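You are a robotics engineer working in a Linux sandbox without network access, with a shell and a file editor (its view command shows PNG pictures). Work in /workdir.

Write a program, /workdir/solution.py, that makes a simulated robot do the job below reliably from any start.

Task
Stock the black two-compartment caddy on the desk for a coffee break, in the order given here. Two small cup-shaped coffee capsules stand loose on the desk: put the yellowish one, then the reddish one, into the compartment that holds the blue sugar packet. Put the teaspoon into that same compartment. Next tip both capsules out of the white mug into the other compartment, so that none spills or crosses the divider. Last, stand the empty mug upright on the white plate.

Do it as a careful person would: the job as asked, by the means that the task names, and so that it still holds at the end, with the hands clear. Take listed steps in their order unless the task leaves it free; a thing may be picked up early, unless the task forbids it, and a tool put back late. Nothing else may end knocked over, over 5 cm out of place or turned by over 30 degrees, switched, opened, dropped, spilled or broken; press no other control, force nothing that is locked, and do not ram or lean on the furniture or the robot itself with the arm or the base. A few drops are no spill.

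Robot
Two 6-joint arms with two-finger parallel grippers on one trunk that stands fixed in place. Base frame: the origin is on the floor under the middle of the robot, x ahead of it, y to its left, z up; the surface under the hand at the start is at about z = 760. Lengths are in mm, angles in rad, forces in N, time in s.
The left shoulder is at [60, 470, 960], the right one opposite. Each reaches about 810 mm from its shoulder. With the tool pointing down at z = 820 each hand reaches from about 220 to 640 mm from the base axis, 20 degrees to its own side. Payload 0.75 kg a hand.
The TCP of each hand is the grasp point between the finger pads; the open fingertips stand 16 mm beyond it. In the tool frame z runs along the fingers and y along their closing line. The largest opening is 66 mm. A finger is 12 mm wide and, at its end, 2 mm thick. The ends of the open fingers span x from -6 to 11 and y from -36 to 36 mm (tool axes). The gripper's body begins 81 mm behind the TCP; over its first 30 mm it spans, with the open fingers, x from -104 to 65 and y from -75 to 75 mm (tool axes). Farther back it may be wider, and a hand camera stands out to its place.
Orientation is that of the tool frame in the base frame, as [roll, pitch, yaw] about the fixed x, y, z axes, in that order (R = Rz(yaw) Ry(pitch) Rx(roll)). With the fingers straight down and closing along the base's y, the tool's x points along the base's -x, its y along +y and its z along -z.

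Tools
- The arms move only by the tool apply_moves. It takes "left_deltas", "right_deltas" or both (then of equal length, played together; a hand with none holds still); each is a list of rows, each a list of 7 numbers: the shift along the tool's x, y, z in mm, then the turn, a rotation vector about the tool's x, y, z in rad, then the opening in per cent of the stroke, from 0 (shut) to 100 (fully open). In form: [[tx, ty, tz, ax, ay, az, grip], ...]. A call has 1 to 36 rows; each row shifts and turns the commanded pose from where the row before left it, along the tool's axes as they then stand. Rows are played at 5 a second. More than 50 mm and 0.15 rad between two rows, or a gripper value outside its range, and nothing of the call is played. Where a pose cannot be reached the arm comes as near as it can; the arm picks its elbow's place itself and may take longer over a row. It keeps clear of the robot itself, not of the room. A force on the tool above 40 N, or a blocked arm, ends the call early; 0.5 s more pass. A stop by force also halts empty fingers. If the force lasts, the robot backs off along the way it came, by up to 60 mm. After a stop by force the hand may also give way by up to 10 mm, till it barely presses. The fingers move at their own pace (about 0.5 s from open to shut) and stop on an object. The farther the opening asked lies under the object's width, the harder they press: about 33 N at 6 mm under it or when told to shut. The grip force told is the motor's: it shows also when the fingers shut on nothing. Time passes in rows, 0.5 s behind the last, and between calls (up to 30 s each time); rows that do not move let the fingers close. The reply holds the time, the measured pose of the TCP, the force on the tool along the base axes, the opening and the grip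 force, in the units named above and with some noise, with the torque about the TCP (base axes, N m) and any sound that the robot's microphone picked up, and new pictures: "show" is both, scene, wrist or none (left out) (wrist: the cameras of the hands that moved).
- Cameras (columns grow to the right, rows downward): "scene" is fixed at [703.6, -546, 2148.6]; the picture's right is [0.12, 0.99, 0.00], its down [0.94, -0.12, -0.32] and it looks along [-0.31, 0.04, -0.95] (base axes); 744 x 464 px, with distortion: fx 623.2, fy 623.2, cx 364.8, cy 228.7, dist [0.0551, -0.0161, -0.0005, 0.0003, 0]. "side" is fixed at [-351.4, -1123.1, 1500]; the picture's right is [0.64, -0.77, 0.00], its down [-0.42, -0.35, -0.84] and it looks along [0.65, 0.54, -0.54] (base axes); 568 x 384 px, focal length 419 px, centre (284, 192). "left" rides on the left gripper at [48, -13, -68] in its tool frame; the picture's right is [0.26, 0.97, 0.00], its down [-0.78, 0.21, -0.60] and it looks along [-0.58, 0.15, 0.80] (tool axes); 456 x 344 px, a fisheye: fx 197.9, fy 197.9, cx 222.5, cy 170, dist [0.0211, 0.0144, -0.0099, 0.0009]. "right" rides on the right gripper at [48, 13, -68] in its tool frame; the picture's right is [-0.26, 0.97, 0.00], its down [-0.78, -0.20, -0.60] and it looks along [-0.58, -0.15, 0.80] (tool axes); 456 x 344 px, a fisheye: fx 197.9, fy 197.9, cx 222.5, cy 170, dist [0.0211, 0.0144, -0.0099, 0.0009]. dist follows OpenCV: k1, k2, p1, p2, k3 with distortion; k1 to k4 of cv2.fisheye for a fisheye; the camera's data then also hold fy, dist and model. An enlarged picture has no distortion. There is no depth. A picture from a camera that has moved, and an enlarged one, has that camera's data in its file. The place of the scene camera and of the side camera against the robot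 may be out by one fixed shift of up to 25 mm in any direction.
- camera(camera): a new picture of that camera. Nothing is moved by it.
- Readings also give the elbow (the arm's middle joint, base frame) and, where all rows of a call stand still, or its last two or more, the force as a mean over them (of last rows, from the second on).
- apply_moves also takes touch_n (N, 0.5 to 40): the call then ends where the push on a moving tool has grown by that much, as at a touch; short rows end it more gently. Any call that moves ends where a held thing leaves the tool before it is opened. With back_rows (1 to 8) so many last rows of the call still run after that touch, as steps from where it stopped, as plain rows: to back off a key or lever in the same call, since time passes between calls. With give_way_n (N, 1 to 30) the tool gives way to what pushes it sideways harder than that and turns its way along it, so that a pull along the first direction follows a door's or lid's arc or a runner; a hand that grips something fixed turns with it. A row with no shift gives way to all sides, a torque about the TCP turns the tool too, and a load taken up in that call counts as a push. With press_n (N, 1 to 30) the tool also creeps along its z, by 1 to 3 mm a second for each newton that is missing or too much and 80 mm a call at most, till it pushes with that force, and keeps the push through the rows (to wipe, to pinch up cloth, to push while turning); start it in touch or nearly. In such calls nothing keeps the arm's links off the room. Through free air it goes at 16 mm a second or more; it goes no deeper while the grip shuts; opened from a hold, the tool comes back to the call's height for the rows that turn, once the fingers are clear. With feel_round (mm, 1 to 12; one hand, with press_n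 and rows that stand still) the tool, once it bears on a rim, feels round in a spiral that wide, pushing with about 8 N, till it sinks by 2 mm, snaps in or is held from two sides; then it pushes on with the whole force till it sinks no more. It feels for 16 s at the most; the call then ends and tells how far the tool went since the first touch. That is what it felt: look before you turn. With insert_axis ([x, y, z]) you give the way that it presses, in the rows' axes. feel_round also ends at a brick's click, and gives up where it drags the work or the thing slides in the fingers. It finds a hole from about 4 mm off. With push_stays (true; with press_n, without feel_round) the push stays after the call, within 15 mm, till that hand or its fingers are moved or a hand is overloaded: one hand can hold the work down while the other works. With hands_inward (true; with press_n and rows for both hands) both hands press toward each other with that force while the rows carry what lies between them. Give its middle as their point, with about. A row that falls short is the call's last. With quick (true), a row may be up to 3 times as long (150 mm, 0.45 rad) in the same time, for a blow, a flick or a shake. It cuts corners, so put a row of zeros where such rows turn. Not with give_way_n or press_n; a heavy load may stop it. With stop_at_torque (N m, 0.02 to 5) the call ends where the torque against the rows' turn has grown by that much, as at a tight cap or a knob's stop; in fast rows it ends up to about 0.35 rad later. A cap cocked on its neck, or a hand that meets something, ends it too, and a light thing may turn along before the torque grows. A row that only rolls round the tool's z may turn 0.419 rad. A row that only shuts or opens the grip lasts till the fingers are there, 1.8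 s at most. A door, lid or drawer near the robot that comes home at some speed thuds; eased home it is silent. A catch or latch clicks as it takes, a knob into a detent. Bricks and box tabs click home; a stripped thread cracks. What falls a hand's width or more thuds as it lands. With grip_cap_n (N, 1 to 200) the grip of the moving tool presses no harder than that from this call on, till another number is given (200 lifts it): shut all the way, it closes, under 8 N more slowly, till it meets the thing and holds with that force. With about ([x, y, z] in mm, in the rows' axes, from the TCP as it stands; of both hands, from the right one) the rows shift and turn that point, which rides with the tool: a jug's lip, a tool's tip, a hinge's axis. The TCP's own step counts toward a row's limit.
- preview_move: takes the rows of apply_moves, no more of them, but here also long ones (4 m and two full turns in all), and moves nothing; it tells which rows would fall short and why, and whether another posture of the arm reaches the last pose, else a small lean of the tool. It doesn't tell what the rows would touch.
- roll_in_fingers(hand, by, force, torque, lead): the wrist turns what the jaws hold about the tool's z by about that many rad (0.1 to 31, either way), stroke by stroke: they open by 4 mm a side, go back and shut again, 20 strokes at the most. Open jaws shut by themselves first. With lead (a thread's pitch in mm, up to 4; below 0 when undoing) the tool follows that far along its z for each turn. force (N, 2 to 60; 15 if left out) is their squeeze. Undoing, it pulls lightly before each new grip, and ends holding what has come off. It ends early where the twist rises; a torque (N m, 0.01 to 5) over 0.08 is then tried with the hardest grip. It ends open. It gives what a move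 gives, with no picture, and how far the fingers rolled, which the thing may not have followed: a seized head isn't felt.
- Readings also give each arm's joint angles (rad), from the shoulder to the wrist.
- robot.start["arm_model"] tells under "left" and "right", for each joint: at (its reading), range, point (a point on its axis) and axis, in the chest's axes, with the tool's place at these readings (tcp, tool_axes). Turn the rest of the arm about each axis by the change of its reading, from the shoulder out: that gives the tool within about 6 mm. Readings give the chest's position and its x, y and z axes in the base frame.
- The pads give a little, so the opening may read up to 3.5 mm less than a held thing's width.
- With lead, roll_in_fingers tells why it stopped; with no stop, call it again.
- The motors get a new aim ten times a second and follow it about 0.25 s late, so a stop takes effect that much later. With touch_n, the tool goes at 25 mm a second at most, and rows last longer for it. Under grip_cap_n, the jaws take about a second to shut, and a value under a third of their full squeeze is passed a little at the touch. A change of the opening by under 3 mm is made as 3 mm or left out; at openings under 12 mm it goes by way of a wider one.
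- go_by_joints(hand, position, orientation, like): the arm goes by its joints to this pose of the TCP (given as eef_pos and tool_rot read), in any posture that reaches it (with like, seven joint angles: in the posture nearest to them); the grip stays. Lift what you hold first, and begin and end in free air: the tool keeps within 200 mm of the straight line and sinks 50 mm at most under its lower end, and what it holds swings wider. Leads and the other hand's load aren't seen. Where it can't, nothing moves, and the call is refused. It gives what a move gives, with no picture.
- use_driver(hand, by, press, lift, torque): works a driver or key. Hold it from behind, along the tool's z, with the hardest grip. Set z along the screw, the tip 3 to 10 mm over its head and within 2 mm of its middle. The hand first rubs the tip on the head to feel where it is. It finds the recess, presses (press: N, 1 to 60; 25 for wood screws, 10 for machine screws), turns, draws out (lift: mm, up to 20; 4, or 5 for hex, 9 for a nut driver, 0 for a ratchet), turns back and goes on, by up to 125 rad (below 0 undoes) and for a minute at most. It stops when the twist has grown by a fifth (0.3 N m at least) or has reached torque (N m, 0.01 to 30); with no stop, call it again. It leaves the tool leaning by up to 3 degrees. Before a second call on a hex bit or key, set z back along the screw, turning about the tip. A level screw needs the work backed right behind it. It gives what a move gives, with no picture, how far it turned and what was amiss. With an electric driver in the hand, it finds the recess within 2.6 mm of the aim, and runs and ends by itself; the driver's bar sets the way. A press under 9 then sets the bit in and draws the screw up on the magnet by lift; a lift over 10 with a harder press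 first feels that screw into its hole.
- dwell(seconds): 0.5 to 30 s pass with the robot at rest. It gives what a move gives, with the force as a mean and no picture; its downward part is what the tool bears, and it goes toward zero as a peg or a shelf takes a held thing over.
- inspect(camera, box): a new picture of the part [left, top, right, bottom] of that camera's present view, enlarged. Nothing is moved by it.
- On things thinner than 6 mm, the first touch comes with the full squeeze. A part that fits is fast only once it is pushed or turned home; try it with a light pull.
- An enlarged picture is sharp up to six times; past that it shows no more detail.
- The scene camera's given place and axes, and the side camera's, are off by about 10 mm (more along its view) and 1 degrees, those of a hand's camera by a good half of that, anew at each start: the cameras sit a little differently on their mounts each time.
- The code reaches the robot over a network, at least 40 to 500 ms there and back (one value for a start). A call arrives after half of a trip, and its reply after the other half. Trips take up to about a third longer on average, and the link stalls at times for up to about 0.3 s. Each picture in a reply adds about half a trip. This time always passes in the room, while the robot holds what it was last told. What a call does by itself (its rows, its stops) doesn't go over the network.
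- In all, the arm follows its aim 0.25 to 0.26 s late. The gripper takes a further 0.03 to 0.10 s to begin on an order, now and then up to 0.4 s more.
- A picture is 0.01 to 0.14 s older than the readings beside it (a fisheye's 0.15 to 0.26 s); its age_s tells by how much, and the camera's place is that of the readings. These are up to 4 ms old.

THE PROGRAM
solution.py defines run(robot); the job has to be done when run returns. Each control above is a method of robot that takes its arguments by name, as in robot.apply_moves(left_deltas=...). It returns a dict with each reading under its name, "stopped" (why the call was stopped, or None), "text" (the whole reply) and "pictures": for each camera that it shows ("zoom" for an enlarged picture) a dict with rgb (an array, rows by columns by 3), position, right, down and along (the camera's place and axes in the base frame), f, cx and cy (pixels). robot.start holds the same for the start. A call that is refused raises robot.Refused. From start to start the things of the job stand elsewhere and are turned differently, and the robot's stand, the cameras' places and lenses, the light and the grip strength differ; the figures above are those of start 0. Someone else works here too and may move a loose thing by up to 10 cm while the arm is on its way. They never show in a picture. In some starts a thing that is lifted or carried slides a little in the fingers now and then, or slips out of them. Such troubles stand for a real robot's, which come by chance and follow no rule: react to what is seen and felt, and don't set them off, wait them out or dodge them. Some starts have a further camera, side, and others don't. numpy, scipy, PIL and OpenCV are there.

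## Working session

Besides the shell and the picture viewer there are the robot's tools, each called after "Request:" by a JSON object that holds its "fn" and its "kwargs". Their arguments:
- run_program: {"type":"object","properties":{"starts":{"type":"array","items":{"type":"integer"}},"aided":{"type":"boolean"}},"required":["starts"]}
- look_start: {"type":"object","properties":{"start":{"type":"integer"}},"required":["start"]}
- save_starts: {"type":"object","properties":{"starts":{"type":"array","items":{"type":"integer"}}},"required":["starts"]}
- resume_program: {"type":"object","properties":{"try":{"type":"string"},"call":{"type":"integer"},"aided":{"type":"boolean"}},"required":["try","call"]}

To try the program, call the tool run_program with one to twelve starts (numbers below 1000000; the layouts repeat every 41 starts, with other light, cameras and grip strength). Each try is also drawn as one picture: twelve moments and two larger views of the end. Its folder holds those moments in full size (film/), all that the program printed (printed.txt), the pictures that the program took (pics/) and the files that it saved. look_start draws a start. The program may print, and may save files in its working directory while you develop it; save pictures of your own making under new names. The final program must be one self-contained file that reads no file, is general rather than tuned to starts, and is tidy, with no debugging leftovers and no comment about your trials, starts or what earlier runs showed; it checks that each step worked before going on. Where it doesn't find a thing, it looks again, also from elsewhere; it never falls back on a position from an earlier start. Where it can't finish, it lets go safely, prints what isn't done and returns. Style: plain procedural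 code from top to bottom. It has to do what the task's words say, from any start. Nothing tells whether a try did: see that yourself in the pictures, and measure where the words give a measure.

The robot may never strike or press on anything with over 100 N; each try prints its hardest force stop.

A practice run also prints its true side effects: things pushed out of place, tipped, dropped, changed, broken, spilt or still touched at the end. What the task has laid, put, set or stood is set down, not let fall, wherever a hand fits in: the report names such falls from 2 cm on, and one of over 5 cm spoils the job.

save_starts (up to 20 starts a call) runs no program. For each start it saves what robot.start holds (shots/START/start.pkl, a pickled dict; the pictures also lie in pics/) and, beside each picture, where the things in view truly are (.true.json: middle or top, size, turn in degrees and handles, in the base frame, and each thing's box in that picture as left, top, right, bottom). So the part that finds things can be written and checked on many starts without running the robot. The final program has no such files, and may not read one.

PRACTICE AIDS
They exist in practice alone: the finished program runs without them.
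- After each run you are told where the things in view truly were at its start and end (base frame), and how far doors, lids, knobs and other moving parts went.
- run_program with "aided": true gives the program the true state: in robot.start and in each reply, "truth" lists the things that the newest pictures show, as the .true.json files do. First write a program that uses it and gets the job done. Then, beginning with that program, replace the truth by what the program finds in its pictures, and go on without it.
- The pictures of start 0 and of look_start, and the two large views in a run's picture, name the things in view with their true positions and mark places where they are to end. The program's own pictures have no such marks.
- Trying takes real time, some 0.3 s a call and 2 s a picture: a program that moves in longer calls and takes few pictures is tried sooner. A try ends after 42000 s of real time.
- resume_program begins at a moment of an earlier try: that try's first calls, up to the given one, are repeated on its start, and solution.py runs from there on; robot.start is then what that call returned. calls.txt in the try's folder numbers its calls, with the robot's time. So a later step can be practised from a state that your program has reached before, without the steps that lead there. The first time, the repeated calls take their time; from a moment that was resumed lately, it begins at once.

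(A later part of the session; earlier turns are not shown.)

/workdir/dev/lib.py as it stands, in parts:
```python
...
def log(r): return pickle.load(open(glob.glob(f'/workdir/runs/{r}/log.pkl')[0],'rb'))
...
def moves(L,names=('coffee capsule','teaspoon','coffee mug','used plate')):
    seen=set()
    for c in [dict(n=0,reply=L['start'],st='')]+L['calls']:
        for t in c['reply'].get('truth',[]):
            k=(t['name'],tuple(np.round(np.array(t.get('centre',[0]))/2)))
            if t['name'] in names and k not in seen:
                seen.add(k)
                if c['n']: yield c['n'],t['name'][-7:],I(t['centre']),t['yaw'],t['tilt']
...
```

```bash
cd /workdir && cat src/32_grasp.py src/35_move.py
```

```text
# ---------------------------------------------------------------- planning grasps, releases and the pour

HOVER = 70.0                                # how far the hand backs off along its fingers
CAPSULE_BALLS = np.vstack([balls(ring(16, 1, 8), 1), balls([0, 0, 15], 13)])
SPOON_BALLS = np.vstack([balls(xyz(np.arange(-66, 30, 12), 0, np.linspace(3, 12, 8)), 3),
                         balls(ring(1, 9, 8) * [22, 13, 1] + [46, 0, 0], 1), balls([46, 0, 6], 6)])
MUG_BALLS = np.vstack([balls(ring(38, z, 18), 2) for z in (2, 32, 62, 93)]
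                      + [balls([part.mean(0) for part in handle_parts()], 8)])
STAND_RANGES = [(-np.pi, np.pi), (-12, 12), (-12, 12)]


def in_hand(body, spot, tcp, axes):
    """The balls of a thing that stands at `spot`, in the frame of the tool that takes it."""
    points = (placed(spot, body[:, :3]) - tcp[..., None, :]) @ axes
    return np.concatenate([points, np.broadcast_to(body[:, 3:], points.shape[:-1] + (1,))], -1)


def judge_dip(world, distance, hand, tcp, axes, out, gap, load=NOTHING):
    """A plan for a pose that is entered straight from `out` away. Where the arm would be stretched,
    the hand leans at the entry."""
    across, spare = np.cross(tcp - SHOULDER[hand], UP), inverse(hand, tcp + out, axes)[1]
    lean = across * (np.clip((35 - spare) / WRIST_TO_TCP, 0, 0.2) / np.linalg.norm(across, axis=1))[:, None]
    t = np.array([0, 0.4, 1])[:, None, None]
    q, cost, slack = judge(world, distance, hand, tcp + t * out, spin(t * lean) @ axes, gap, load)
    return dict(tcp=tcp, axes=axes, entry=q[-1], cost=cost.max(0) + 0.2 * cost.mean(0), slack=slack.min(0))


def plan_capsule_grasp(world, hand, name, like=None):
    spot, distance = world["spots"][name], obstacles(world, [name, "desk"])

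    def option(yaw, pitch, roll):
        axes = hand_down(yaw, pitch, roll)
        tcp = placed(spot, [0, 0, 13]) - carried(axes, FINGERTIP - [0, 0, 5])
        plan = judge_dip(world, distance, hand, tcp, axes, -HOVER * axes[..., 2], 60)
        plan["cost"] += 0.6 * (pitch - 0.15) ** 2 + 4 * roll ** 2 + 0.01 * plan["entry"][:, 5] ** 2
        return plan

    return choose(option, [(-np.pi, np.pi), (-0.9, 0.9), (-0.2, 0.2)], like)


def plan_capsule_release(world, hand, name, like=None):
    """Where the held capsule stands on the floor of the sugar's compartment."""
    load, upright = world["arms"][hand]["load"], UP @ world["arms"][hand]["grasp"][1]
    caddy, distance, side = world["spots"]["caddy"], obstacles(world, [name, "desk"]), np.sign(world["sugar"][1])

    def option(u, v, yaw, pitch, roll, drop):
        axes = hand_down(caddy[2] + side * np.pi / 2 + yaw, pitch, roll)
        points = load[:, :3] @ np.swapaxes(axes, 1, 2)
        tcp = placed(caddy, xyz(u, side * v, CADDY_FLOOR + drop))
        tcp -= xyz(*points[..., :2].mean(1).T, (points[..., 2] - load[:, 3]).min(1))
        plan = judge_dip(world, distance, hand, tcp, axes, (CADDY_RIM + 25) * UP, 46, load)
        plan["cost"] += drop / 25 + 1.5 * (1 - carried(axes, upright)[:, 2]) + np.maximum(v - 42, 0) / 60
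        return plan

    return choose(option, [(-140, 140), (25, 95), (-0.6, 0.6), (-0.3, 0.3), (-0.35, 0.35), (0, 12)], like, 50, 40)


def plan_spoon_grasp(world, hand, name, like=None):
    spot, distance = world["spots"][name], obstacles(world, [name, "desk"])

    def option(flip, skew, pitch, roll, at):
        axes = hand_down(spot[2] + skew, pitch, roll) @ turn(2, np.pi * (flip > 0))
        tcp = placed(spot, xyz(at, 0, 2 + np.abs(axes[:, 2]) @ [5, 15, 0])) - carried(axes, FINGERTIP)
        plan = judge_dip(world, distance, hand, tcp, axes, -HOVER * axes[..., 2], 40)
        plan["cost"] += 1.2 * (pitch + 0.3) ** 2 + 3 * roll ** 2 + 3 * skew ** 2 + ((at + 14) / 35) ** 2
        return plan

    return choose(option, [(-1, 1), (-0.4, 0.4), (-0.7, 0.6), (-0.7, 0.7), (-30, 5)], like)


def plan_spoon_release(world, hand, name, like=None):
    """Where the held spoon is as near the floor of the sugar's compartment as the hand can bring it."""
    caddy, side, load = world["spots"]["caddy"], np.sign(world["sugar"][1]), world["arms"][hand]["load"]
    distance = obstacles(world, [name, "desk"], capsule=(11, 55))

    def option(u, v, flip, yaw, pitch, roll, drop):
        axes = hand_down(caddy[2] + yaw, pitch, roll) @ turn(2, np.pi * (flip > 0))
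        points = load[:, :3] @ np.swapaxes(axes, 1, 2)
        heights = points[..., 2] - load[:, 3]
        tcp = placed(caddy, xyz(u, side * v, CADDY_FLOOR + drop - heights.min(1)))
        plan = judge_dip(world, distance, hand, tcp, axes, (CADDY_RIM + 25) * UP, 20, load)
        fall = drop + heights.mean(1) - heights.min(1)
        plan["cost"] += fall / 12
        return dict(plan, fall=fall)

    return choose(option, [(-140, 140), (40, 100), (-1, 1), (-0.7, 0.7), (-0.5, 0.5), (-0.2, 0.2), (0, 30)], like, 80, 60)


def rim_grasp(spot, around, flip, lean):
    """Tool pose with the fingers on both sides of the mug's wall, `around` from its handle."""
    axes = hand_down(spot[2] + around + np.pi / 2, lean) @ turn(2, np.pi * (flip > 0))
    pinch = placed(spot, xyz(38 * np.cos(around), 38 * np.sin(around), MUG_HEIGHT - 12))
    return pinch - carried(axes, [1, 0, 0]), axes


def stand_option(world, distance, hand, grasp, yaw, x, y):
    """The mug, taken at its spot with the given tool pose, turned by `yaw` and stood on the plate."""
    mug, (tcp, axes) = world["spots"]["mug"], grasp
    foot = standing(world["spots"], "mug", [0, 0, 0])
    goal = placed(world["spots"]["plate"], xyz(x, y, PLATE_WELL)) + carried(turn(2, yaw), tcp - foot)
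    tool = turn(2, yaw) @ axes
    plan = judge_dip(world, distance, hand, goal, tool, -55 * tool[..., 2], 30, in_hand(MUG_BALLS, mug, tcp, axes))
    plan["cost"] += (x ** 2 + y ** 2) / 20 ** 2 + 0.02 * yaw ** 2
    return plan


def plan_stand(world, hand, name, like=None):
    distance, grasp = obstacles(world, [name, "desk", "plate"]), world["arms"][hand]["grasp"]
    return choose(lambda *values: stand_option(world, distance, hand, grasp, *values), STAND_RANGES, like)


def plan_pour(world, hand, name, grasp=None):
    """The mug tipped, fingers on top, over its lip at (u, v, z) of the caddy, so that what rolls out
    falls clear of the rim and the divider."""
    mug, caddy, side = world["spots"][name], world["spots"]["caddy"], -np.sign(world["sugar"][1])
    distance, (tcp, axes) = obstacles(world, [name, "desk", "plate"]), grasp or world["arms"][hand]["grasp"]
    middle, load = placed(mug, [0, 0, MUG_HEIGHT]), in_hand(MUG_BALLS, mug, tcp, axes)

    def option(heading, twist, u, v, z, rise, degrees=(50, 85, 110, 130)):
        tilts = np.radians(degrees)[:, None]
        facing = np.arctan2(middle[1] - tcp[1], middle[0] - tcp[0]) + twist
        lip = middle + carried(turn(2, facing), [MUG_RADIUS, 0, 0])
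        tipped = turn(2, caddy[2] + heading) @ turn(1, tilts) @ turn(2, -facing)
        height = z + MUG_HEIGHT * np.maximum(np.cos(tilts), 0) + rise * np.maximum(-np.cos(tilts), 0)
        goal = placed(caddy, xyz(u, side * v, height)) + carried(tipped, tcp - lip)
        q, cost, slack = judge(world, distance, hand, goal, tipped @ axes, 4, load, 14)
        flight = 500 * np.sqrt(2 * (z + rise / 2 + 15 - CADDY_RIM) / 9810)
        margin = np.min([-outside_box(u + far * np.cos(heading), v + side * far * np.sin(heading) - 60, 170, 56, 30)
                         for far in (15, 10 + flight)], 0) - 17
        jump = np.abs(np.diff(q, axis=0)).max((0, 2))
        cost = cost.max(0) + 0.3 * cost.mean(0) + 4 * tight(margin / 15) + tight((1.3 - jump) / 0.15)
        return dict(way=np.swapaxes(q, 0, 1), entry=q[0], cost=cost + (z + rise / 2) / 60,
                    slack=np.minimum(slack.min(0), margin))

    plan = choose(option, [(0, 2 * np.pi), (-0.4, 0.4), (-130, 150), (25, 115), (125, 220), (0, 180)], None, 50, 40)
    return dict(plan, way=option(*plan["values"][:, None], np.arange(50, 131, 5))["way"][0])


def plan_mug_grasp(world, hand, name, like=None):
    """A grasp of the mug's rim from which it can be both tipped out and stood on the plate."""
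    mug, distance = world["spots"][name], obstacles(world, [name, "desk", "plate"])

    def option(around, flip, lean, *stand):
        tcp, axes = rim_grasp(mug, around, flip, lean)
        plan = judge_dip(world, distance, hand, tcp, axes, -HOVER * axes[..., 2], 40)
        end = stand_option(world, distance, hand, (tcp, axes), *stand)
        plan["cost"] += end["cost"] + 2 * lean ** 2 + tight((0.9 - np.abs(np.abs(around) - 1.4)) / 0.15)
        return dict(plan, slack=np.minimum(plan["slack"], end["slack"]))

    if like is not None:
        return choose(option, None, like)
    plans = [choose(option, [(-2.4, 2.4), (flip, flip), (-0.6, 0.6), *STAND_RANGES]) for flip in (-1, 1)]
    for plan in plans:
        plan["cost"] += plan_pour(world, hand, name, (plan["tcp"], plan["axes"]))["cost"]
    return min(plans, key=lambda plan: plan["cost"])


# For each thing: its body, its planners, the opening to take it with, the gaps that mean that it is held,
# the squeeze (N), how far the hand leans on it to set it down, and how much wider the fingers then open.
HANDLING = {
    **{name: dict(body=CAPSULE_BALLS, grasp=plan_capsule_grasp, release=plan_capsule_release,
                  opening=58, gaps=(18, 44), squeeze=10, lean=3, slacken=16) for name in TINT},
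    "teaspoon": dict(body=SPOON_BALLS, grasp=plan_spoon_grasp, release=plan_spoon_release,
                     opening=30, gaps=(0.7, 16), squeeze=200, lean=3, slacken=16),
    "mug": dict(body=MUG_BALLS, grasp=plan_mug_grasp, release=plan_stand,
                opening=40, gaps=(0.7, 14), squeeze=200, lean=8, slacken=25),
}

# ---------------------------------------------------------------- moving and looking

DEAD_BAND = np.array([4, 30, 10, 5, 7, 5]) / 1000      # by how much a joint's command turns back before the joint does
EMPTY = dict(holds=None, load=NOTHING, upright=None)


class Trouble(Exception):
    """A step went wrong and may be tried again."""


def joints(world, hand):
    """The arm's true joint angles."""
    return read_joints(world["reply"], hand) + world["errors"][hand][:6]


def pose(world, hand):
    return forward(hand, joints(world, hand))[:2]


def finger_gap(world, hand):
    return world["reply"][hand + "_finger_gap"]


def rows_between(hand, q):
    """Shifts and turns, in the tool's axes, from each posture to the next."""
    tcp, axes, _ = forward(hand, q)
    back = np.swapaxes(axes[:-1], 1, 2)
    return np.c_[carried(back, np.diff(tcp, axis=0)), Rotation.from_matrix(back @ axes[1:]).as_rotvec()]


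def row_sizes(rows, shift, angle):
    return np.maximum(np.linalg.norm(rows[:, :3], axis=1) / shift, np.linalg.norm(rows[:, 3:], axis=1) / angle)


def follow(world, hand, way, pace=30, rest=1, **options):
    """Move through true joint angles at `pace` mm a row. The commands lead each joint by its sag and friction."""
    arm = world["arms"][hand]
    way = np.vstack([joints(world, hand), way])
    sizes = np.maximum(row_sizes(rows_between(hand, way), pace, min(pace / 200, 0.13)),
                       np.abs(np.diff(way, axis=0)).max(1) / 0.15)
    at = np.r_[0, np.cumsum(sizes + 1e-9)]
    way = np.stack([np.interp(np.linspace(0, at[-1], int(at[-1]) + 2), at, q) for q in way.T], 1)
    last, sag, commands = way[0], arm["command"] - way[0] - arm["play"], [arm["command"]]
    for q in way[1:]:
        moves = np.abs(q - last) > 0.002
        arm["play"], last = np.where(moves, np.sign(q - last) * DEAD_BAND / 2, arm["play"]), np.where(moves, q, last)
        step = np.array([commands[-1], np.clip(last + sag + arm["play"], JOINT_LOW, JOINT_HIGH)])
        commands += list(np.linspace(*step, 2 + int(row_sizes(rows_between(hand, step), 48, 0.145)[0]))[1:])
    grip = 100 * arm["opening"] / STROKE
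    rows = [[*row, grip] for row in rows_between(hand, np.array(commands + commands[-1:] * rest)).tolist()]
    for first in range(0, len(rows), 36):
        reply = world["reply"] = world["robot"].apply_moves(**{hand + "_deltas": rows[first:first + 36]}, **options)
        arm["command"] = commands[min(first + 36, len(commands) - 1)]
        if reply["stopped"]:
            arm.update(command=read_joints(reply, hand), play=np.zeros(6))
            world["reply"] = world["robot"].dwell(seconds=2)
        check_grip(world, hand)
        if reply["stopped"]:
            raise Trouble(reply["stopped"])


def check_grip(world, hand):
    arm, name = world["arms"][hand], world["arms"][hand]["holds"]
    if name and finger_gap(world, hand) < HANDLING[name]["gaps"][0]:
        arm.update(EMPTY)
        world["spots"][name] = np.r_[pose(world, hand)[0][:2], world["spots"][name][2]]
        raise Trouble(f"the {name} slipped out of the fingers")


def advance(world, hand, way, pace, **options):
    """Follow a way into a tight place and remember it, to come back out along it."""
    world["arms"][hand]["trail"] += [joints(world, hand), *way]
    follow(world, hand, way, pace, **options)


def withdraw(world, hand, pace=15):
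    trail = world["arms"][hand]["trail"]
    if trail:
        nearest = np.argmin(np.abs(trail - joints(world, hand)).max(1))
        follow(world, hand, trail[nearest::-1], pace)
        trail.clear()


def travel(world, hand, goal):
    """Go to a posture through free air; an empty hand opens on the way."""
    arm = world["arms"][hand]
    withdraw(world, hand)
    arm["opening"] = 0 if arm["holds"] else STROKE
    follow(world, hand, plan_way(world, hand, goal), 25 if arm["holds"] else 35)


def line(world, hand, tcp, axes):
    """Postures that take the tool straight to a pose."""
    now = joints(world, hand)
    start, tool, _ = forward(hand, now)
    t = np.linspace(0, 1, 12)[:, None]
    way = inverse(hand, start + t * (tcp - start), tool @ spin(t * Rotation.from_matrix(tool.T @ axes).as_rotvec()))[0]
    way[:, 2] = np.maximum(way[:, 2], 0.35)
    return np.unwrap(np.vstack([now, way]), axis=0)


def reach(world, hand, tcp, axes, pace, within, **options):
    """Advance straight to a pose and correct what friction has left of the way."""
    advance(world, hand, line(world, hand, tcp, axes), pace, **options)
    for _ in range(3):
        miss = np.linalg.norm(pose(world, hand)[0] - tcp)
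        if miss < within:
            break
        if miss > within + 14:
            raise Trouble("something is in the hand's way")
        follow(world, hand, line(world, hand, tcp, axes), pace)


def touch_down(world, hand, tcp, axes):
    """Lower the hand from a pose till it rests lightly on the desk; a slanting one a little harder,
    so that the lower finger stays down while it closes."""
    lag, wanted = 0, 3 + 10 * abs(axes[2, 1])
    for _ in range(5):
        goal = np.r_[tcp[:2], pose(world, hand)[0][2] - (wanted - lag + 2)]
        follow(world, hand, line(world, hand, goal, axes), 5)
        lag = max(lag + pose(world, hand)[0][2] - goal[2], 0)
        if lag > wanted:
            break


def set_fingers(world, hand, opening, **options):
    """Open or close the fingers and wait till they stand still; tells their gap."""
    world["arms"][hand]["opening"] = opening
    for _ in range(6):
        before = finger_gap(world, hand)
        follow(world, hand, joints(world, hand), rest=3, **options)
        if min(abs(finger_gap(world, hand) - before), abs(finger_gap(world, hand) - opening)) < 0.6:
            break
    return finger_gap(world, hand)


def snap(world, source, box=None):
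    """A new shot of the scene camera or of a hand's; with a box, that part of it enlarged."""
    robot, arm = world["robot"], world["arms"].get(source)
    reply = robot.inspect(camera=source, box=box) if box else robot.camera(camera=source)
    shot = shot_of(reply["pictures"]["zoom" if box else source], source, world["reply"])
    if arm and arm["holds"]:
        shot["held"] = [1.1 * arm["load"][:, :3] - 0.1 * arm["load"][:, :3].mean(0)]
    return shot


def look(world, source, box=None):
    return corrected(snap(world, source, box), world["errors"])


def sharpen(world, cam, spot, radius):
    """The camera's view of what lies round a spot, enlarged if it is too coarse."""
    point = placed(spot, [0, 0, 10])
    if np.linalg.norm(point - cam["position"]) < cam["f"]:
        return cam
    pixels = project(cam, point + ring(radius, 0, 16))
    size = np.array(cam["rgb"].shape[1::-1])
    low = np.clip(pixels.min(0), 0, size - 40)
    return look(world, cam["source"], [int(v) for v in np.r_[low, np.clip(pixels.max(0), low + 40, size)]])
```

```bash
cd /workdir && cat src/40_task.py; cat dev/wrap.py dev/inject.py dev/lib.py dev/ed.py dev/lg.sh dev/summ.py
```

```text
# ---------------------------------------------------------------- finding things

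def folded(bearing):
    """The posture of an arm that is drawn in, with the hand high over the desk."""
    return np.array([bearing, -0.35, 1.65, 0, 1.8, 0])


def park(world, hands):
    """Fold the arms and swing them away from the caddy."""
    for hand in hands:
        towards = world["spots"]["caddy"][:2] - SHOULDER[hand][:2]
        goal = folded(np.clip(np.arctan2(towards[1], towards[0]) - MIRROR[hand] * 1.4, -2.2, 2.2))
        if np.abs(joints(world, hand) - goal).max() > 0.1:
            travel(world, hand, goal)


def make_room(world, hand):
    park(world, [other for other in world["hands"] if other != hand])


def holder(world, name):
    return next((hand for hand, arm in world["arms"].items() if arm["holds"] == name), None)


def survey(world):
    """Find the caddy, the plate and the mug, and give the scene camera's last shot. While one of them
    doesn't show, the folded arms swing on, which uncovers the desk and lets their cameras look too."""
    missing, sources = [name for name in SHAPES if not holder(world, name)], ["scene"]
    for bearing in (-2.0, -1.3, -0.6, 0.1, 0.8, 0.0):
        for source in sources:
            shot = snap(world, source)
            missing = [name for name in missing if not find_large(world, shot, name)]
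        if not missing:
            return shot
        for hand in SHOULDER:
            follow(world, hand, np.linspace(joints(world, hand), folded(MIRROR[hand] * bearing)))
        sources = [*SHOULDER, "scene"]
    raise Trouble(f"the {missing[0]} is not to be seen")


def calibrate(world, overview):
    """Look at the caddy from several postures to learn where the hands and cameras truly are; gives the shots."""
    spots, shots = world["spots"], [overview]
    for hand in world["hands"]:
        make_room(world, hand)
        target = placed(spots["caddy"], [0, 0, 60])
        if np.linalg.norm(spots["plate"][:2] - SHOULDER[hand][:2]) < 700:
            target = 0.6 * target + 0.4 * placed(spots["plate"], [0, 0, 0])
        postures = viewpoints(world, hand, target, (330, 480), 7)
        while postures:
            postures.sort(key=lambda q: np.abs(q - joints(world, hand)).max())
            travel(world, hand, postures.pop(0))
            shots.append(snap(world, hand))
    cams = [corrected(shot, world["errors"]) for shot in shots]
    cams[1:] = [align(cam, spots) for cam in cams[1:]]
    sources, names = ["scene", *world["hands"]], list(SHAPES)
    adjust(world, shots, [[find_edges(cam, spots, name, 3) for name in names] for cam in cams], sources, names, 5)
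    refine(world, shots, sources, names, (6, 3, 2))
    if np.percentile([agreement(world, shot, "caddy") for shot in shots], 25) < 0.6:
        raise Trouble("the cameras don't agree on where the caddy is")
    return shots


def get_bearings(world):
    """Find the large things and the sugar, and calibrate the arms that can reach the caddy."""
    world["errors"] = {source: 0 * spread for source, spread in ERROR_SPREAD.items()}
    park(world, world["hands"])
    shot = survey(world)
    refine(world, [shot], ["scene"], list(SHAPES), (8, 4, 2))
    map_clutter(world, corrected(shot, world["errors"]))
    world["hands"] = [hand for hand in ("right", "left")
                      if np.linalg.norm(world["spots"]["caddy"][:2] - SHOULDER[hand][:2]) < 780]
    for shot in calibrate(world, shot):
        sugar = spot_sugar(world, corrected(shot, world["errors"]))
        if sugar is not None:
            world["sugar"] = sugar
            return
    raise Trouble("the sugar packet is not to be seen")


def overview(world):
    """Park the arms and bring the picture of the desk up to date; gives the scene camera's view."""
    park(world, world["hands"])
    cam = corrected(survey(world), world["errors"])
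    map_clutter(world, cam)
    return cam


def sights(world, places):
    """Views of the desk: first the scene camera's, then those of a hand's camera from round each place."""
    yield overview(world), world["spots"]["caddy"], [450, 700]
    for place in places:
        hand = min(world["hands"], key=lambda hand: np.linalg.norm(place[:2] - SHOULDER[hand][:2]))
        make_room(world, hand)
        steep = 0.97 if compartment(world, place) else 0.85
        for posture in viewpoints(world, hand, placed(place, [0, 0, 0]), (240, 380), 3, steep):
            travel(world, hand, posture)
            yield look(world, hand), place, 200


def search(world, cam, name, centre, half, least):
    """Bring the place of a small thing up to date; tells whether the camera sees it within `half` of `centre`.
    Look-alikes count for less: what was seen beside the thing itself, and what a close look did not bear out."""
    found, doubted = [], world["doubted"][name]
    for score, spot in spot_small(world, cam, name, centre, half, 2.5):
        if score > 0.6 * max([least] + [best for best, _ in found]):
            score, spot = spot_small(world, sharpen(world, cam, spot, 110), name, spot, 15, 1.0)[0]
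            found.append((score - 0.3 * any(np.linalg.norm(spot[:2] - old[:2]) < 15 for old in doubted), spot))
    found.sort(key=lambda f: -f[0])
    if not found or found[0][0] < least:
        return False
    world["spots"][name] = best = found[0][1]
    doubted += [spot for _, spot in found[1:] if np.linalg.norm(spot[:2] - best[:2]) > 30]
    erase_clutter(world, name)
    return True


def find_small(world, name):
    """Look for a small thing till it shows: all over the desk, where it last was, beside the caddy and in it.
    One that was let go in its compartment and shows nowhere else lies hidden there."""
    places = [placed(world["spots"]["caddy"], [-40, np.sign(world["sugar"][1]) * v, 0]) for v in (280, 60, -280)]
    if name in world["spots"]:
        places.insert(0, world["spots"][name])
    inside = stowed(world, name)
    for cam, centre, half in sights(world, places):
        if inside and search(world, cam, name, world["spots"][name], 40, 0.25):
            return
        if search(world, cam, name, centre, half, 0.7 if inside else 0.5):
            return
    if not inside:
        raise Trouble(f"the {name} is not to be seen")


def shift_of(world, hand, name, least=0.4):
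    """Look at a thing again; tells how far it is from where it was thought to be."""
    old = world["spots"][name]
    if name in SHAPES:
        seen = find_large(world, snap(world, "scene" if name == "caddy" else hand), name)
    else:
        cam = look(world, hand)
        seen = search(world, cam, name, old, 15, least) or search(world, cam, name, old, 130, 0.7)
        world["doubted"][name] += [] if seen else [old]
    if not seen:
        raise Trouble(f"the {name} is no longer where it was")
    new = world["spots"][name]
    return np.hypot(np.linalg.norm(new[:2] - old[:2]), 30 * wrap(new[2] - old[2]) * (name != "plate"))


# ---------------------------------------------------------------- taking and setting down

def hover(world, hand, name, planner, watched):
    """Plan and go to the plan's entry, anew for as long as the watched thing turns out to be elsewhere."""
    make_room(world, hand)
    for _ in range(4):
        plan = planner(world, hand, name)
        if plan["slack"] < -5:
            raise Trouble(f"the hand can't get at the {watched}")
        travel(world, hand, plan["entry"])
        if shift_of(world, hand, watched) < 8:
            return plan
    raise Trouble(f"the {watched} doesn't stay in its place")


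def take(world, name):
    """Pick a thing up with the hand that suits it best."""
    how = HANDLING[name]
    hand = best_hand(world, name)
    arm = world["arms"][hand]
    plan = hover(world, hand, name, how["grasp"], name)
    arm["opening"] = how["opening"]
    plan = how["grasp"](world, hand, name, plan["values"])
    reach(world, hand, plan["tcp"] - 40 * plan["axes"][:, 2], plan["axes"], 12, 5, grip_cap_n=200)
    if shift_of(world, hand, name, 0.25) > 10:
        raise Trouble(f"the {name} has moved")
    plan = how["grasp"](world, hand, name, plan["values"])
    reach(world, hand, plan["tcp"], plan["axes"], 8, 3)
    if name == "teaspoon":
        touch_down(world, hand, plan["tcp"], plan["axes"])
    if not how["gaps"][0] < set_fingers(world, hand, 0, grip_cap_n=how["squeeze"]) < how["gaps"][1]:
        set_fingers(world, hand, how["opening"])
        raise Trouble(f"the fingers missed the {name}")
    tcp, axes = pose(world, hand)
    arm.update(holds=name, grasp=(tcp, axes), load=in_hand(how["body"], world["spots"][name], tcp, axes),
               upright=UP @ axes if name == "mug" else None, taken=plan)
    withdraw(world, hand, 10)


def best_hand(world, name):
    def cost(hand):
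        plan = how["grasp"](world, hand, name)
        arm = dict(grasp=(plan["tcp"], plan["axes"]),
                   load=in_hand(how["body"], world["spots"][name], plan["tcp"], plan["axes"]))
        return plan["cost"] + how["release"](dict(world, arms={hand: arm}), hand, name)["cost"]

    how = HANDLING[name]
    return min(world["hands"], key=cost) if len(world["hands"]) > 1 else world["hands"][0]


def set_down(world, hand, plan):
    """From the plan's entry, lower the held thing till it stands, let go and come back."""
    arm, tcp, axes = world["arms"][hand], plan["tcp"], plan["axes"]
    name, how = arm["holds"], HANDLING[arm["holds"]]
    out = forward(hand, plan["entry"])[0] - tcp
    reach(world, hand, tcp + 28 * out / np.linalg.norm(out), axes, 16, 4)
    advance(world, hand, line(world, hand, tcp - how["lean"] * UP, axes), 6)
    if pose(world, hand)[0][2] > tcp[2] + 18:
        raise Trouble(f"the {name} doesn't come down")
    set_fingers(world, hand, finger_gap(world, hand) + how["slacken"])
    (was, were), (tcp, axes), spot = arm["grasp"], pose(world, hand), world["spots"][name]
    foot, ahead = tcp + (placed(spot, [[0, 0, 0], [1, 0, 0]]) - was) @ were @ axes.T
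    world["spots"][name] = np.r_[foot[:2], np.arctan2(*(ahead - foot)[1::-1])]
    arm.update(EMPTY)
    withdraw(world, hand)


# ---------------------------------------------------------------- the steps; each can be taken up agai


def stock(world, name):
    """Put a capsule or the spoon into the sugar's compartment."""
    if not holder(world, name):
        find_small(world, name)
        if stowed(world, name):
            return
        take(world, name)
    else:
        overview(world)
    hand = holder(world, name)
    set_down(world, hand, hover(world, hand, name, HANDLING[name]["release"], "caddy"))
    if not (search(world, look(world, hand), name, world["spots"][name], 40, 0.25) and stowed(world, name)):
        raise Trouble(f"the {name} doesn't show in the compartment")


def mug_is_empty(world, hand):
    """Whether nothing coloured shows inside the held mug."""
    arm, cam = world["arms"][hand], dict(look(world, hand), held=[])
    mouth = in_hand(balls(ring(MUG_BORE - 4, MUG_HEIGHT)), world["spots"]["mug"], *arm["grasp"])[:, :3]
    inside = covered(cam, [cam["tcp"] + mouth @ cam["tool"].T]) * open_view(cam) > 0
    r, g, _ = np.log(cv2.GaussianBlur(cam["rgb"].astype(np.float32), (0, 0), 1.5)[inside] + 6).T
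    return np.sum(g - r > np.median(g - r) + 0.25) < 20


def tip_out(world):
    """Tip the mug's capsules into the other compartment."""
    overview(world)
    if not holder(world, "mug"):
        take(world, "mug")
    hand = holder(world, "mug")
    advance(world, hand, hover(world, hand, "mug", plan_pour, "caddy")["way"], 10, rest=5)
    withdraw(world, hand, 20)
    if not mug_is_empty(world, hand):
        raise Trouble("a capsule is still in the mug")


def stand_mug(world):
    """Stand the mug on the plate."""
    if not holder(world, "mug"):
        overview(world)
        if off_plate(world["spots"]) < 25:
            return
        take(world, "mug")
    elif not find_large(world, snap(world, "scene"), "plate"):
        overview(world)
    hand = holder(world, "mug")
    plan = hover(world, hand, "mug", plan_stand, "plate")
    set_down(world, hand, plan_stand(world, hand, "mug", plan["values"]))
    shot = snap(world, hand)
    if not (find_large(world, shot, "plate") and find_large(world, shot, "mug") and off_plate(world["spots"]) < 25):
        raise Trouble("the mug doesn't stand on the plate")


def count_tipped(world):
    """Make sure that both capsules from the mug lie in the other compartment."""
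    side = -np.sign(world["sugar"][1])
    seen = []
    for cam, _, _ in sights(world, [placed(world["spots"]["caddy"], [u, 60 * side, 0]) for u in (-100, 100)]):
        middle = placed(world["spots"]["caddy"], [0, 60 * side, 0])
        for score, spot in spot_small(world, sharpen(world, cam, middle, 190), "capsule", middle, 170, 1.5, 8):
            if score > 0.3 and compartment(world, spot) == -1 and all(np.linalg.norm(spot - old) > 24 for old in seen):
                seen.append(spot)
        if len(seen) >= 2:
            return
    raise Trouble(f"{len(seen)} of the mug's capsules can be seen in the compartment")


def attempt(world, step, *arguments):
    """Take a step, again and again while it goes wrong; gives the last trouble, or None once it has worked."""
    for _ in range(8):
        try:
            return step(world, *arguments)
        except (Trouble, world["robot"].Refused) as error:
            trouble = error
    return trouble


def clear_hands(world):
    """Put back whatever is still held, and park the arms."""
    for hand, arm in world["arms"].items():
        if arm["holds"]:
            travel(world, hand, arm["taken"]["entry"])
            set_down(world, hand, arm["taken"])
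    park(world, world["hands"])


def run(robot):
    world = dict(robot=robot, reply=robot.start, spots={}, hands=[], doubted={name: [] for name in SMALL},
                 arms={hand: dict(EMPTY, command=read_joints(robot.start, hand), play=np.zeros(6), opening=STROKE,
                                  trail=[]) for hand in SHOULDER})
    steps = [("find the caddy, the mug and the plate", get_bearings),
             *[(f"put the {name} beside the sugar", stock, name) for name in SMALL],
             ("tip the mug out into the other compartment", tip_out),
             ("stand the mug on the plate", stand_mug),
             ("make sure of both capsules in the other compartment", count_tipped)]
    for done, (_, *step) in enumerate(steps):
        trouble = attempt(world, *step)
        if trouble:
            print(f"Not done, because {trouble}: " + "; ".join(text for text, *_ in steps[done:]))
            break
    trouble = attempt(world, clear_hands)
    if trouble:
        print(f"Not done, because {trouble}: clear the hands")


# ======== development logging ========
import pickle, inspect as _insp, traceback, copy, sys as _sys
np.set_printoptions(precision=2, suppress=True, linewidth=220)
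_LOG = dict(calls=[], shots=[]); _F = open('log.txt', 'w'); _W = {}
def _say(*a): print(*a, file=_F, flush=True)
def _I(a): return np.round(a).astype(int).tolist()
def _state():
    w = _W.get('w', {}); return copy.deepcopy({k: w[k] for k in ('errors', 'spots', 'arms', 'sugar', 'hands', 'doubted') if k in w})
class _Spy:
    def __init__(s, r): s.r = r; s.start = r.start; s.Refused = r.Refused; s.n = 0
    def __getattr__(s, k):
        def f(**kw):
            st = []; fr = _sys._getframe(1)
            while fr:
                if 'world' in fr.f_locals: _W['w'] = fr.f_locals['world']; st.append(fr.f_code.co_name)
                fr = fr.f_back
            r = getattr(s.r, k)(**kw); s.n += 1; w = _W['w']
            st = [x for x in st if not x.startswith(('follow', 'run', 'snap', '_', 'look', 'advance', 'attempt'))][:2]
            _LOG['calls'].append(dict(n=s.n, k=k, st=st, kw={a: b for a, b in kw.items() if 'deltas' not in a}, reply=r, state=_state()))
            o = '%d %s' % (s.n, '<'.join(st))
            for h in SHOULDER:
                if h + '_deltas' in kw:
                    p, R, _ = forward(h, read_joints(r, h) + w['errors'][h][:6])
                    o += ' %s t%.0f rows%d at%s gap%.1f/%.0fN F%s' % (h[0], r['time'], len(kw[h + '_deltas']), _I(local(w['spots'].get('caddy', np.zeros(3)), p)), r[h + '_finger_gap'], r[h + '_gripper_force'], _I(r[h + '_wrist_force']))
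            for a in r:
                if 'sound' in a or 'heard' in a: o += ' [%s: %s]' % (a, r[a])
            if r['stopped']: o += ' STOP ' + r['stopped']
            _say(o)
            return r
        return f
def _trace(name, show):
    old = globals().get(name)
    if old is None: return
    def _new(*a, **k):
        r = old(*a, **k)
        try: _say('   ', name, show(r, *a))
        except Exception as e: _say('   ', name, 'showfail', e)
        return r
    globals()[name] = _new
for _n in ('plan_capsule_grasp', 'plan_spoon_grasp', 'plan_capsule_release', 'plan_spoon_release', 'plan_mug_grasp', 'plan_pour', 'plan_stand'):
    _trace(_n, lambda r, w, *a: 'cost %.2f slack %.0f %s %s' % (r['cost'], r['slack'], _I(local(w['spots']['caddy'], r['tcp'])) if 'tcp' in r else '', r.get('values', r.get('fall', ''))))
for _h in HANDLING.values():
    for _k in ('grasp', 'release'): _h[_k] = globals()[_h[_k].__name__]
_P = lambda w, p: _I(local(w['spots']['caddy'], np.r_[p[:2], 0])[:2])
_trace('spot_small', lambda r, w, cam, name, c, h, st, *a: '%s %s %s %s' % (name[:3], cam['source'][0], st, [(round(s, 2), *_P(w, p)) for s, p in r if s > .25]))
_trace('calibrate', lambda r, w, *a: [(np.degrees(e[:6]), e[6:9], np.degrees(e[9:])) for e in (w['errors'][h] for h in w['hands'])] + [round(agreement(w, s, 'caddy'), 2) for s in r])
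_trace('find_large', lambda r, w, s, n: (s['source'], n, r) + ((round(agreement(w, s, n), 2), _P(w, w['spots'][n]), round(w['spots'][n][2] * 57.3)) if n in w['spots'] and 'caddy' in w['spots'] else ()))
_trace('mug_is_empty', lambda r, *a: r)
def _tinit(s, t): _say('    TROUBLE', t[:90])
Trouble.__init__ = _tinit
_run = run
def run(robot):
    try: _run(_Spy(robot))
    except Exception: _say(traceback.format_exc()); print(traceback.format_exc()[-400:])
    finally:
        _LOG.update(start=robot.start, end=_state()); pickle.dump(_LOG, open('log.pkl', 'wb'))

# practice only: lay each capsule on its side once after the first pick
_take = take; _done = set()
def take(world, name):
    if name in TINT and name not in _done:
        _done.add(name); hand = best_hand(world, name); arm = world['arms'][hand]
        d = world['spots'][name][:2] - SHOULDER[hand][:2]; yaw = np.arctan2(d[1], d[0])
        how = HANDLING[name]; old = how['grasp']
        how['grasp'] = lambda w, h, n, like=None: old(w, h, n, np.array([yaw, 0.5, 0]))
        try: _take(world, name)
        finally: how['grasp'] = old
        hand = holder(world, name)
        p = placed(world['spots'][name], [0, 0, 0]); R = hand_down(yaw, -0.95)
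        reach(world, hand, p + 70 * UP, R, 12, 5); reach(world, hand, p + 30 * UP, R, 8, 4)
        set_fingers(world, hand, 66); world['arms'][hand].update(EMPTY)
        raise Trouble('laid on its side for practice')
    _take(world, name)
from common import *
import sol as S,time
def log(r): return pickle.load(open(glob.glob(f'/workdir/runs/{r}/log.pkl')[0],'rb'))
def I(a): return np.round(a).astype(int).tolist()
def jac(h,q):
    p,R,_=S.forward(h,q);P,RR,_=S.forward(h,q+1e-5*np.eye(6))
    return np.r_[(P-p).T/1e-2,Rot.from_matrix(RR@R.T).as_rotvec().T/1e-5]
def shots(L):
    "call number -> (shot, state)"
    last=L['start'];out={}
    for c in L['calls']:
        if 'right_eef_pos' in c['reply']: last=c['reply']
        for k,p in c['reply']['pictures'].items():
            out[c['n']]=(S.shot_of(p,c['kw'].get('camera',k),last),dict(c['state'],reply=last))
    return out
def moves(L,names=('coffee capsule','teaspoon','coffee mug','used plate')):
    seen=set()
    for c in [dict(n=0,reply=L['start'],st='')]+L['calls']:
        for t in c['reply'].get('truth',[]):
            k=(t['name'],tuple(np.round(np.array(t.get('centre',[0]))/2)))
            if t['name'] in names and k not in seen:
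                seen.add(k)
                if c['n']: yield c['n'],t['name'][-7:],I(t['centre']),t['yaw'],t['tilt']
def sheet(ims,n,W=300,out='/workdir/pics/t.png'):
    "ims: rgb arrays"
    ims=[np.clip(np.dstack([i*255]*3) if i.ndim==2 else i,0,255).astype(np.uint8)[...,::-1] for i in ims]
    ims=[cv2.resize(i,(W,int(W*i.shape[0]/i.shape[1])),interpolation=cv2.INTER_AREA if i.shape[1]>W else cv2.INTER_CUBIC) for i in ims]
    H=max(len(i) for i in ims);ims=[np.pad(i,((0,H-len(i)),(0,0),(0,0))) for i in ims]
    while len(ims)%n: ims.append(ims[0]*0)
    cv2.imwrite(out,np.vstack([np.hstack(ims[i:i+n]) for i in range(0,len(ims),n)]))
import glob
def sub(*pairs):
    for a,b in pairs:
        hits=[p for p in sorted(glob.glob('/workdir/src/*.py'))+['/workdir/dev/wrap.py'] if a in open(p).read()]
        assert len(hits)==1,(hits,a)
        s=open(hits[0]).read();assert s.count(a)==1,a
        open(hits[0],'w').write(s.replace(a,b))
def func(name,text):
    "replace a top-level function"
    import re
    for p in glob.glob('/workdir/src/*.py'):
        s=open(p).read();m=re.search(r'^def %s\(.*?(?=\n\n\n|\n*\Z)'%name,s,re.S|re.M)
        if m: open(p,'w').write((s[:m.start()]+text.strip('\n')+s[m.end():]) if text else s[:m.start()-3]+s[m.end():]);return
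    raise KeyError(name)
#!/bin/sh
# lg.sh run from to : log lines of calls from..to
awk -v a=$2 -v b=$3 '/^[0-9]/{n=$1} n>=a&&n<=b' /workdir/runs/$1/log.txt | grep -v '^ *File\|^ *~\|^Trace\|calibrate<\|<calib' | cut -c1-170 | sed 's/travel</T /;s/shift_of</S /;s/array//g;s/, /,/g;s/spot_small/ss/;s/find_large/fl/;s/  */ /g' | tr -d "'"
from lib import *
import re
for f in sorted(glob.glob('../runs/%s*/log.txt'%sys.argv[1])):
    r=f.split('/')[2];n=0;T=[];sl=[];Fm=0;sc=[];ag=[]
    for l in open(f):
        if l[0].isdigit(): n=int(l.split()[0])
        if 'TROUBLE' in l: T.append('%d:%s'%(n,l.split('TROUBLE ')[1].strip().replace('the ','')[:48]))
        if 'Error' in l: T.append(l.strip())
        m=re.search(r'plan_(\w+) cost \S+ slack (\S+)',l)
        if m: last=(int(m[2]),m[1],n)
        if 'travel<hover' in l: sl.append(last)
        m=re.search(r'F(\[.*?\])',l)
        if m: Fm=max(Fm,np.linalg.norm(eval(m[1])))
        m=re.search(r'find_large (\(.*\))',l)
        if m and len(eval(m[1]))>3: e=eval(m[1]);ag.append((e[3],e[0][0],e[1],n))
    print(r[4:],'F%d'%Fm,min(sl,default=0),min(ag,default=0),*T)
```

```bash
cd /workdir && dev/lg.sh 015_start65 15 60; cd dev; python3 summ.py 015
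```

```text
 calibrate [(([-0.36, 0.29, 0.2 , 1. ,-0.02, 2.91]),([-4.54, 1.77, 8.77]),([-0.82,-0.27, 0.04])),1.0,0.96,0.98,0.63,0.97,0.99,0.83,0
16 T park r t38 rows24 at[-366,-219,388] gap66.1/0N F[1,-11,8]
17 survey<overview
 fl (scene,caddy,True,0.99,[0,0],-6)
 fl (scene,plate,True,1.0,[29,-260],0)
 fl (scene,mug,True,0.94,[-138,-222],175)
 ss yel s 2.5 [(0.98,-135,222),(0.47,93,-510),(0.45,284,675),(0.43,178,673)]
18 sharpen<search
 ss yel s 1.0 [(0.95,-134,224)]
 plan_capsule_grasp cost 25.04 slack -9 [-128,229,21] [0.54 0.5 0. ]
 TROUBLE the hand cant get at the yellow capsule
19 survey<overview
 fl (scene,caddy,True,1.0,[0,0],-6)
 fl (scene,plate,True,1.0,[29,-260],0)
 fl (scene,mug,True,0.93,[-138,-222],175)
 ss yel s 2.5 [(0.98,-135,222),(0.47,93,-510),(0.45,284,675),(0.43,178,673)]
20 sharpen<search
 ss yel s 1.0 [(0.95,-134,224)]
 plan_capsule_grasp cost 0.09 slack 30 [-139,226,23] [ 2.68 0.25 -0. ]
21 T hover r t49 rows36 at[-156,236,92] gap66.1/0N F[4,1,7]
22 S hover
 ss yel r 2.5 [(0.98,-138,218)]
 ss yel r 1.0 [(0.99,-139,219)]
 plan_capsule_grasp cost 0.11 slack 28 [-145,221,23] [ 2.68 0.25 -0. ]
23 reach<take r t52 rows4 at[-153,224,61] gap58.1/0N F[1,4,8]
24 S take
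 ss yel r 2.5 [(0.99,-139,219)]
 ss yel r 1.0 [(1.0,-138,218)]
 plan_capsule_grasp cost 0.12 slack 27 [-144,220,23] [ 2.68 0.25 -0. ]
25 reach<take r t54 rows6 at[-144,221,23] gap58.1/0N F[1,2,8]
26 set_fingers<take r t58 rows4 at[-144,221,23] gap28.1/8N F[-2,0,3]
27 set_fingers<take r t60 rows4 at[-144,221,23] gap28.1/8N F[-3,0,3]
28 withdraw<take r t62 rows9 at[-156,235,92] gap28.1/8N F[0,-2,-11]
 plan_capsule_release cost 0.48 slack 11 [-58,48,28] [-59.15 41.57 -0.2 0.28 -0.07 0. ]
29 T hover r t67 rows17 at[-59,48,170] gap28.1/8N F[1,1,5]
30 S hover
 fl (scene,caddy,True,0.99,[0,0],-6)
31 reach<set_down r t70 rows9 at[-57,48,55] gap28.1/7N F[4,-1,6]
32 set_down<stock r t73 rows7 at[-57,50,27] gap28.1/10N F[3,0,12]
33 set_fingers<set_down r t75 rows4 at[-59,50,26] gap44.1/0N F[3,0,9]
34 withdraw<set_down r t78 rows11 at[-60,49,170] gap44.1/0N F[-1,0,-9]
35 stock
 ss yel r 2.5 [(0.92,-57,46)]
36 sharpen<search
 ss yel r 1.0 [(0.92,-58,48)]
37 T park r t86 rows25 at[-366,-222,382] gap66.1/0N F[1,-1,8]
38 survey<overview
 fl (scene,caddy,True,1.0,[0,0],-6)
 fl (scene,plate,True,1.0,[29,-260],0)
 fl (scene,mug,True,0.94,[-138,-222],175)
 ss red s 2.5 [(0.95,-77,221),(0.83,85,233),(0.48,125,700),(0.48,116,644)]
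39 sharpen<search
 ss red s 1.0 [(0.96,-76,223)]
40 sharpen<search
 ss red s 1.0 [(0.82,88,235)]
 plan_capsule_grasp cost 13.11 slack -4 [-69,227,21] [0.45 0.5 0. ]
41 T hover r t93 rows25 at[-28,85,220] gap65.7/0N F[-4,2,2] STOP stopped in row 20 (right hand): the force on the tool passed its limit at 52 N (the readings are
42 T hover
 TROUBLE stopped in row 20 (right hand): the force on the tool passed its limit at 52 N (the readin
43 T park r t100 rows17 at[-366,-223,378] gap66.1/0N F[1,11,-8]
44 survey<overview
 fl (scene,caddy,True,0.96,[0,0],-10)
 fl (scene,plate,True,1.0,[43,-310],0)
 fl (scene,mug,True,0.94,[-126,-282],175)
 ss red s 2.5 [(0.77,-95,166),(0.72,69,187),(0.48,70,599),(0.48,34,602)]
45 sharpen<search
 ss red s 1.0 [(0.86,-94,166)]
46 sharpen<search
 ss red s 1.0 [(0.8,70,188)]
 plan_capsule_grasp cost 0.12 slack 32 [-91,174,21] [ 1.02 0.49 -0.02]
47 T hover r t110 rows26 at[-78,204,89] gap66.1/0N F[4,3,6]
48 S hover
 ss red r 2.5 [(0.88,-101,163)]
 ss red r 1.0 [(0.92,-101,164)]
 plan_capsule_grasp cost 0.12 slack 31 [-99,172,21] [ 1.02 0.49 -0.02]
49 reach<take r t112 rows5 at[-94,190,57] gap58.1/0N F[4,3,5]
50 S take
 ss red r 2.5 [(0.87,-101,162)]
 ss red r 1.0 [(0.92,-101,164)]
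 plan_capsule_grasp cost 0.13 slack 30 [-99,171,21] [ 1.02 0.49 -0.02]
51 reach<take r t115 rows7 at[-97,171,22] gap58.1/0N F[3,3,6]
52 set_fingers<take r t119 rows4 at[-97,169,20] gap28.9/9N F[3,0,3]
53 set_fingers<take r t120 rows4 at[-97,169,20] gap28.9/10N F[3,2,4]
54 withdraw<take r t123 rows10 at[-81,205,86] gap28.9/9N F[-1,-2,-10]
 plan_capsule_release cost 1.02 slack 9 [-123,52,33] [-130.9 49.22 -0.02 0.29 0.34 4.23]
55 T hover r t127 rows13 at[-120,54,179] gap28.1/8N F[14,5,1]
56 S hover
 fl (scene,caddy,True,0.97,[0,0],-10)
57 reach<set_down r t131 rows9 at[-125,51,61] gap28.1/8N F[-4,-1,3]
58 set_down<stock r t133 rows7 at[-121,51,33] gap28.1/8N F[0,0,12]
59 set_fingers<set_down r t135 rows4 at[-121,51,33] gap44.5/0N F[-4,0,12]
60 withdraw<set_down r t138 rows11 at[-120,55,177] gap44.5/0N F[0,-1,-8]
start58 F28 (7, 'spoon_release', 82) (0.75, 'r', 'plate', 113) 19:hand can't get at yellow capsule 25:yellow capsule is no longer where it was 50:hand can't get at red capsule
start65 F25 (-4, 'capsule_grasp', 40) (0.79, 'r', 'mug', 100) 18:hand can't get at yellow capsule 42:stopped in row 20 (right hand): force on tool pa 69:teaspoon has moved 140:1 of mug's capsules can be seen in compartment 164:1 of mug's capsules can be seen in compartment 187:1 of mug's capsules can be seen in compartment 210:1 of mug's capsules can be seen in compartment 233:1 of mug's capsules can be seen in compartment 257:1 of mug's capsules can be seen in compartment 281:1 of mug's capsules can be seen in compartment 304:1 of mug's capsules can be seen in compartment
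start87 F28 (8, 'capsule_grasp', 138) (0.92, 's', 'caddy', 1) 35:laid on its side for practice 82:yellow capsule is not to be seen 97:yellow capsule is no longer where it was 149:fingers missed yellow capsule 198:yellow capsule is not to be seen 248:yellow capsule is not to be seen 301:yellow capsule is not to be seen 353:yellow capsule is not to be seen
```

```bash
cd /workdir/dev && cat common.py | head -40; OMP_NUM_THREADS=1 python3 -c "
from lib import *
L=log('015_start65')
for m in moves(L): print(m)
print(L['start']['truth'][:3])
" | cut -c1-400 | tail -60
```

```text
import json,pickle,glob,os,sys
import numpy as np, cv2
from scipy.spatial.transform import Rotation as Rot
from scipy.optimize import least_squares
np.set_printoptions(precision=2,suppress=True,linewidth=200)
def load(s): return pickle.load(open(f'/workdir/shots/{s}/start.pkl','rb'))
def truth(s,cam=None):
    th={}
    for f in glob.glob(f'/workdir/shots/{s}/pics/000_{cam or "*"}.true.json'):
        for t in json.load(open(f))['things']:
            th[(t['name'],tuple(t.get('centre',t.get('top'))))]=t
    return list(th.values())
def axes(p): return np.stack([p['right'],p['down'],p['along']],1).astype(float)
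def project(p,X,pos=None,R=None):
    pos=np.array(p['position']) if pos is None else pos; R=axes(p) if R is None else R
    d=(np.asarray(X,float)-pos)@R
    x,y,z=d[...,0],d[...,1],d[...,2]
    m=p.get('model')
    if m=='fisheye':
        r=np.hypot(x,y)+1e-9; t=np.arctan2(r,z); k=p['dist']
        s=t*(1+k[0]*t**2+k[1]*t**4+k[2]*t**6+k[3]*t**8)/r; u,v=x*s,y*s
    else:
        u,v=x/z,y/z
        if m=='radial':
            k1,k2,p1,p2,k3=p['dist']; r2=u*u+v*v; s=1+k1*r2+k2*r2**2+k3*r2**3
            u,v=u*s+2*p1*u*v+p2*(r2+2*u*u), v*s+p1*(r2+2*v*v)+2*p2*u*v
    return np.stack([p['cx']+p['f']*u,p['cy']+p.get('fy',p['f'])*v],-1)
def layout(s):
    T=truth(s); L={}
    cs=[t for t in T if t['name']=='caddy']
    m=[t for t in T if t['name']=='coffee mug'][0]
    if len(cs)==2:
        a,b=[np.array(t['top'][:2]) for t in cs]; yaw=np.radians(cs[0]['yaw']-180); v=np.array([-np.sin(yaw),np.cos(yaw)]); c=(a+b)/2
    else:
        yaw=np.radians(cs[0]['yaw']-180); v=np.array([-np.sin(yaw),np.cos(yaw)]); c=np.array(cs[0]['top'][:2])-58.5*v
    yaw=(yaw+np.pi)%(2*np.pi)-np.pi
    L['caddy']=np.r_[c,yaw]; my=np.radians(m['yaw']); L['mug']=np.r_[np.array(m['centre'][:2])-18.5*np.array([np.cos(my),np.sin(my)]),my]
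    L['plate']=np.array([t for t in T if t['name']=='used plate'][0]['centre'][:2])
    L['caps']=[np.array(t['centre'][:2]) for t in T if t['name']=='coffee capsule' and t['centre'][2]<777]
    t=[t for t in T if t['name']=='teaspoon'][0]; L['spoon']=np.r_[t['centre'][:2],np.radians(t['yaw'])]
(26, 'capsule', [329, -307, 774], 33.0, 0)
(28, 'capsule', [317, -293, 843], 33.0, 1)
(29, 'capsule', [390, -493, 921], -48.0, 4)
(31, 'capsule', [392, -492, 806], -49.0, 4)
(32, 'capsule', [391, -491, 778], -46.0, 1)
(33, 'capsule', [392, -491, 777], -46.0, 0)
(41, 'capsule', [407, -434, 777], -50.0, 0)
(42, 'capsule', [407, -435, 777], -50.0, 0)
(52, 'capsule', [387, -313, 774], 141.0, 0)
(54, 'capsule', [409, -280, 840], 142.0, 1)
(55, 'capsule', [343, -421, 931], 160.0, 21)
(57, 'capsule', [338, -424, 813], 160.0, 22)
(58, 'capsule', [341, -423, 785], 160.0, 22)
(59, 'capsule', [339, -421, 777], 160.0, 0)
(68, 'easpoon', [433, -226, 767], -56.0, 0)
(83, 'easpoon', [432, -227, 767], -53.0, 7)
(85, 'easpoon', [423, -203, 838], -54.0, 7)
(86, 'easpoon', [378, -395, 942], -9.0, 21)
(88, 'easpoon', [375, -398, 820], -10.0, 22)
(89, 'easpoon', [377, -396, 792], -10.0, 22)
(90, 'capsule', [407, -435, 778], -50.0, 0)
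(90, 'easpoon', [381, -396, 771], -10.0, 0)
(102, 'fee mug', [263, -744, 808], 170.0, 0)
(102, 'capsule', [296, -751, 781], 154.0, 0)
(102, 'capsule', [264, -744, 781], 171.0, 0)
(104, 'fee mug', [264, -742, 880], 172.0, 1)
(104, 'capsule', [298, -747, 853], 156.0, 1)
(104, 'capsule', [265, -741, 853], 173.0, 1)
(105, 'fee mug', [649, -493, 1028], 97.0, 50)
(105, 'capsule', [669, -512, 995], 84.0, 50)
(105, 'capsule', [667, -483, 1010], 98.0, 50)
(106, 'capsule', [669, -512, 994], 84.0, 50)
(106, 'capsule', [667, -483, 1009], 97.0, 50)
(107, 'fee mug', [595, -527, 1060], 147.0, 130)
(107, 'capsule', [826, -605, 773], -168.0, 102)
(107, 'capsule', [568, -542, 777], -138.0, 180)
(108, 'fee mug', [647, -491, 1024], 98.0, 49)
(109, 'fee mug', [647, -490, 1024], 98.0, 49)
(111, 'fee mug', [428, -800, 871], 171.0, 1)
(113, 'fee mug', [426, -799, 845], 172.0, 1)
(114, 'fee mug', [425, -798, 814], 171.0, 0)
[{'name': 'coffee capsule', 'centre': [330.0, -306.0, 773.0], 'size': [34.0, 32.0, 27.0], 'yaw': 32.0, 'tilt': 0, 'foot_top_z': [760.0, 787.0]}, {'name': 'caddy', 'top': [448.0, -484.0, 764.0], 'size': [316.0, 99.0], 'yaw': 175.0}, {'name': 'coffee capsule', 'centre': [387.0, -313.0, 773.0], 'size': [34.0, 32.0, 27.0], 'yaw': 142.0, 'tilt': 0, 'foot_top_z': [760.0, 787.0]}]
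```

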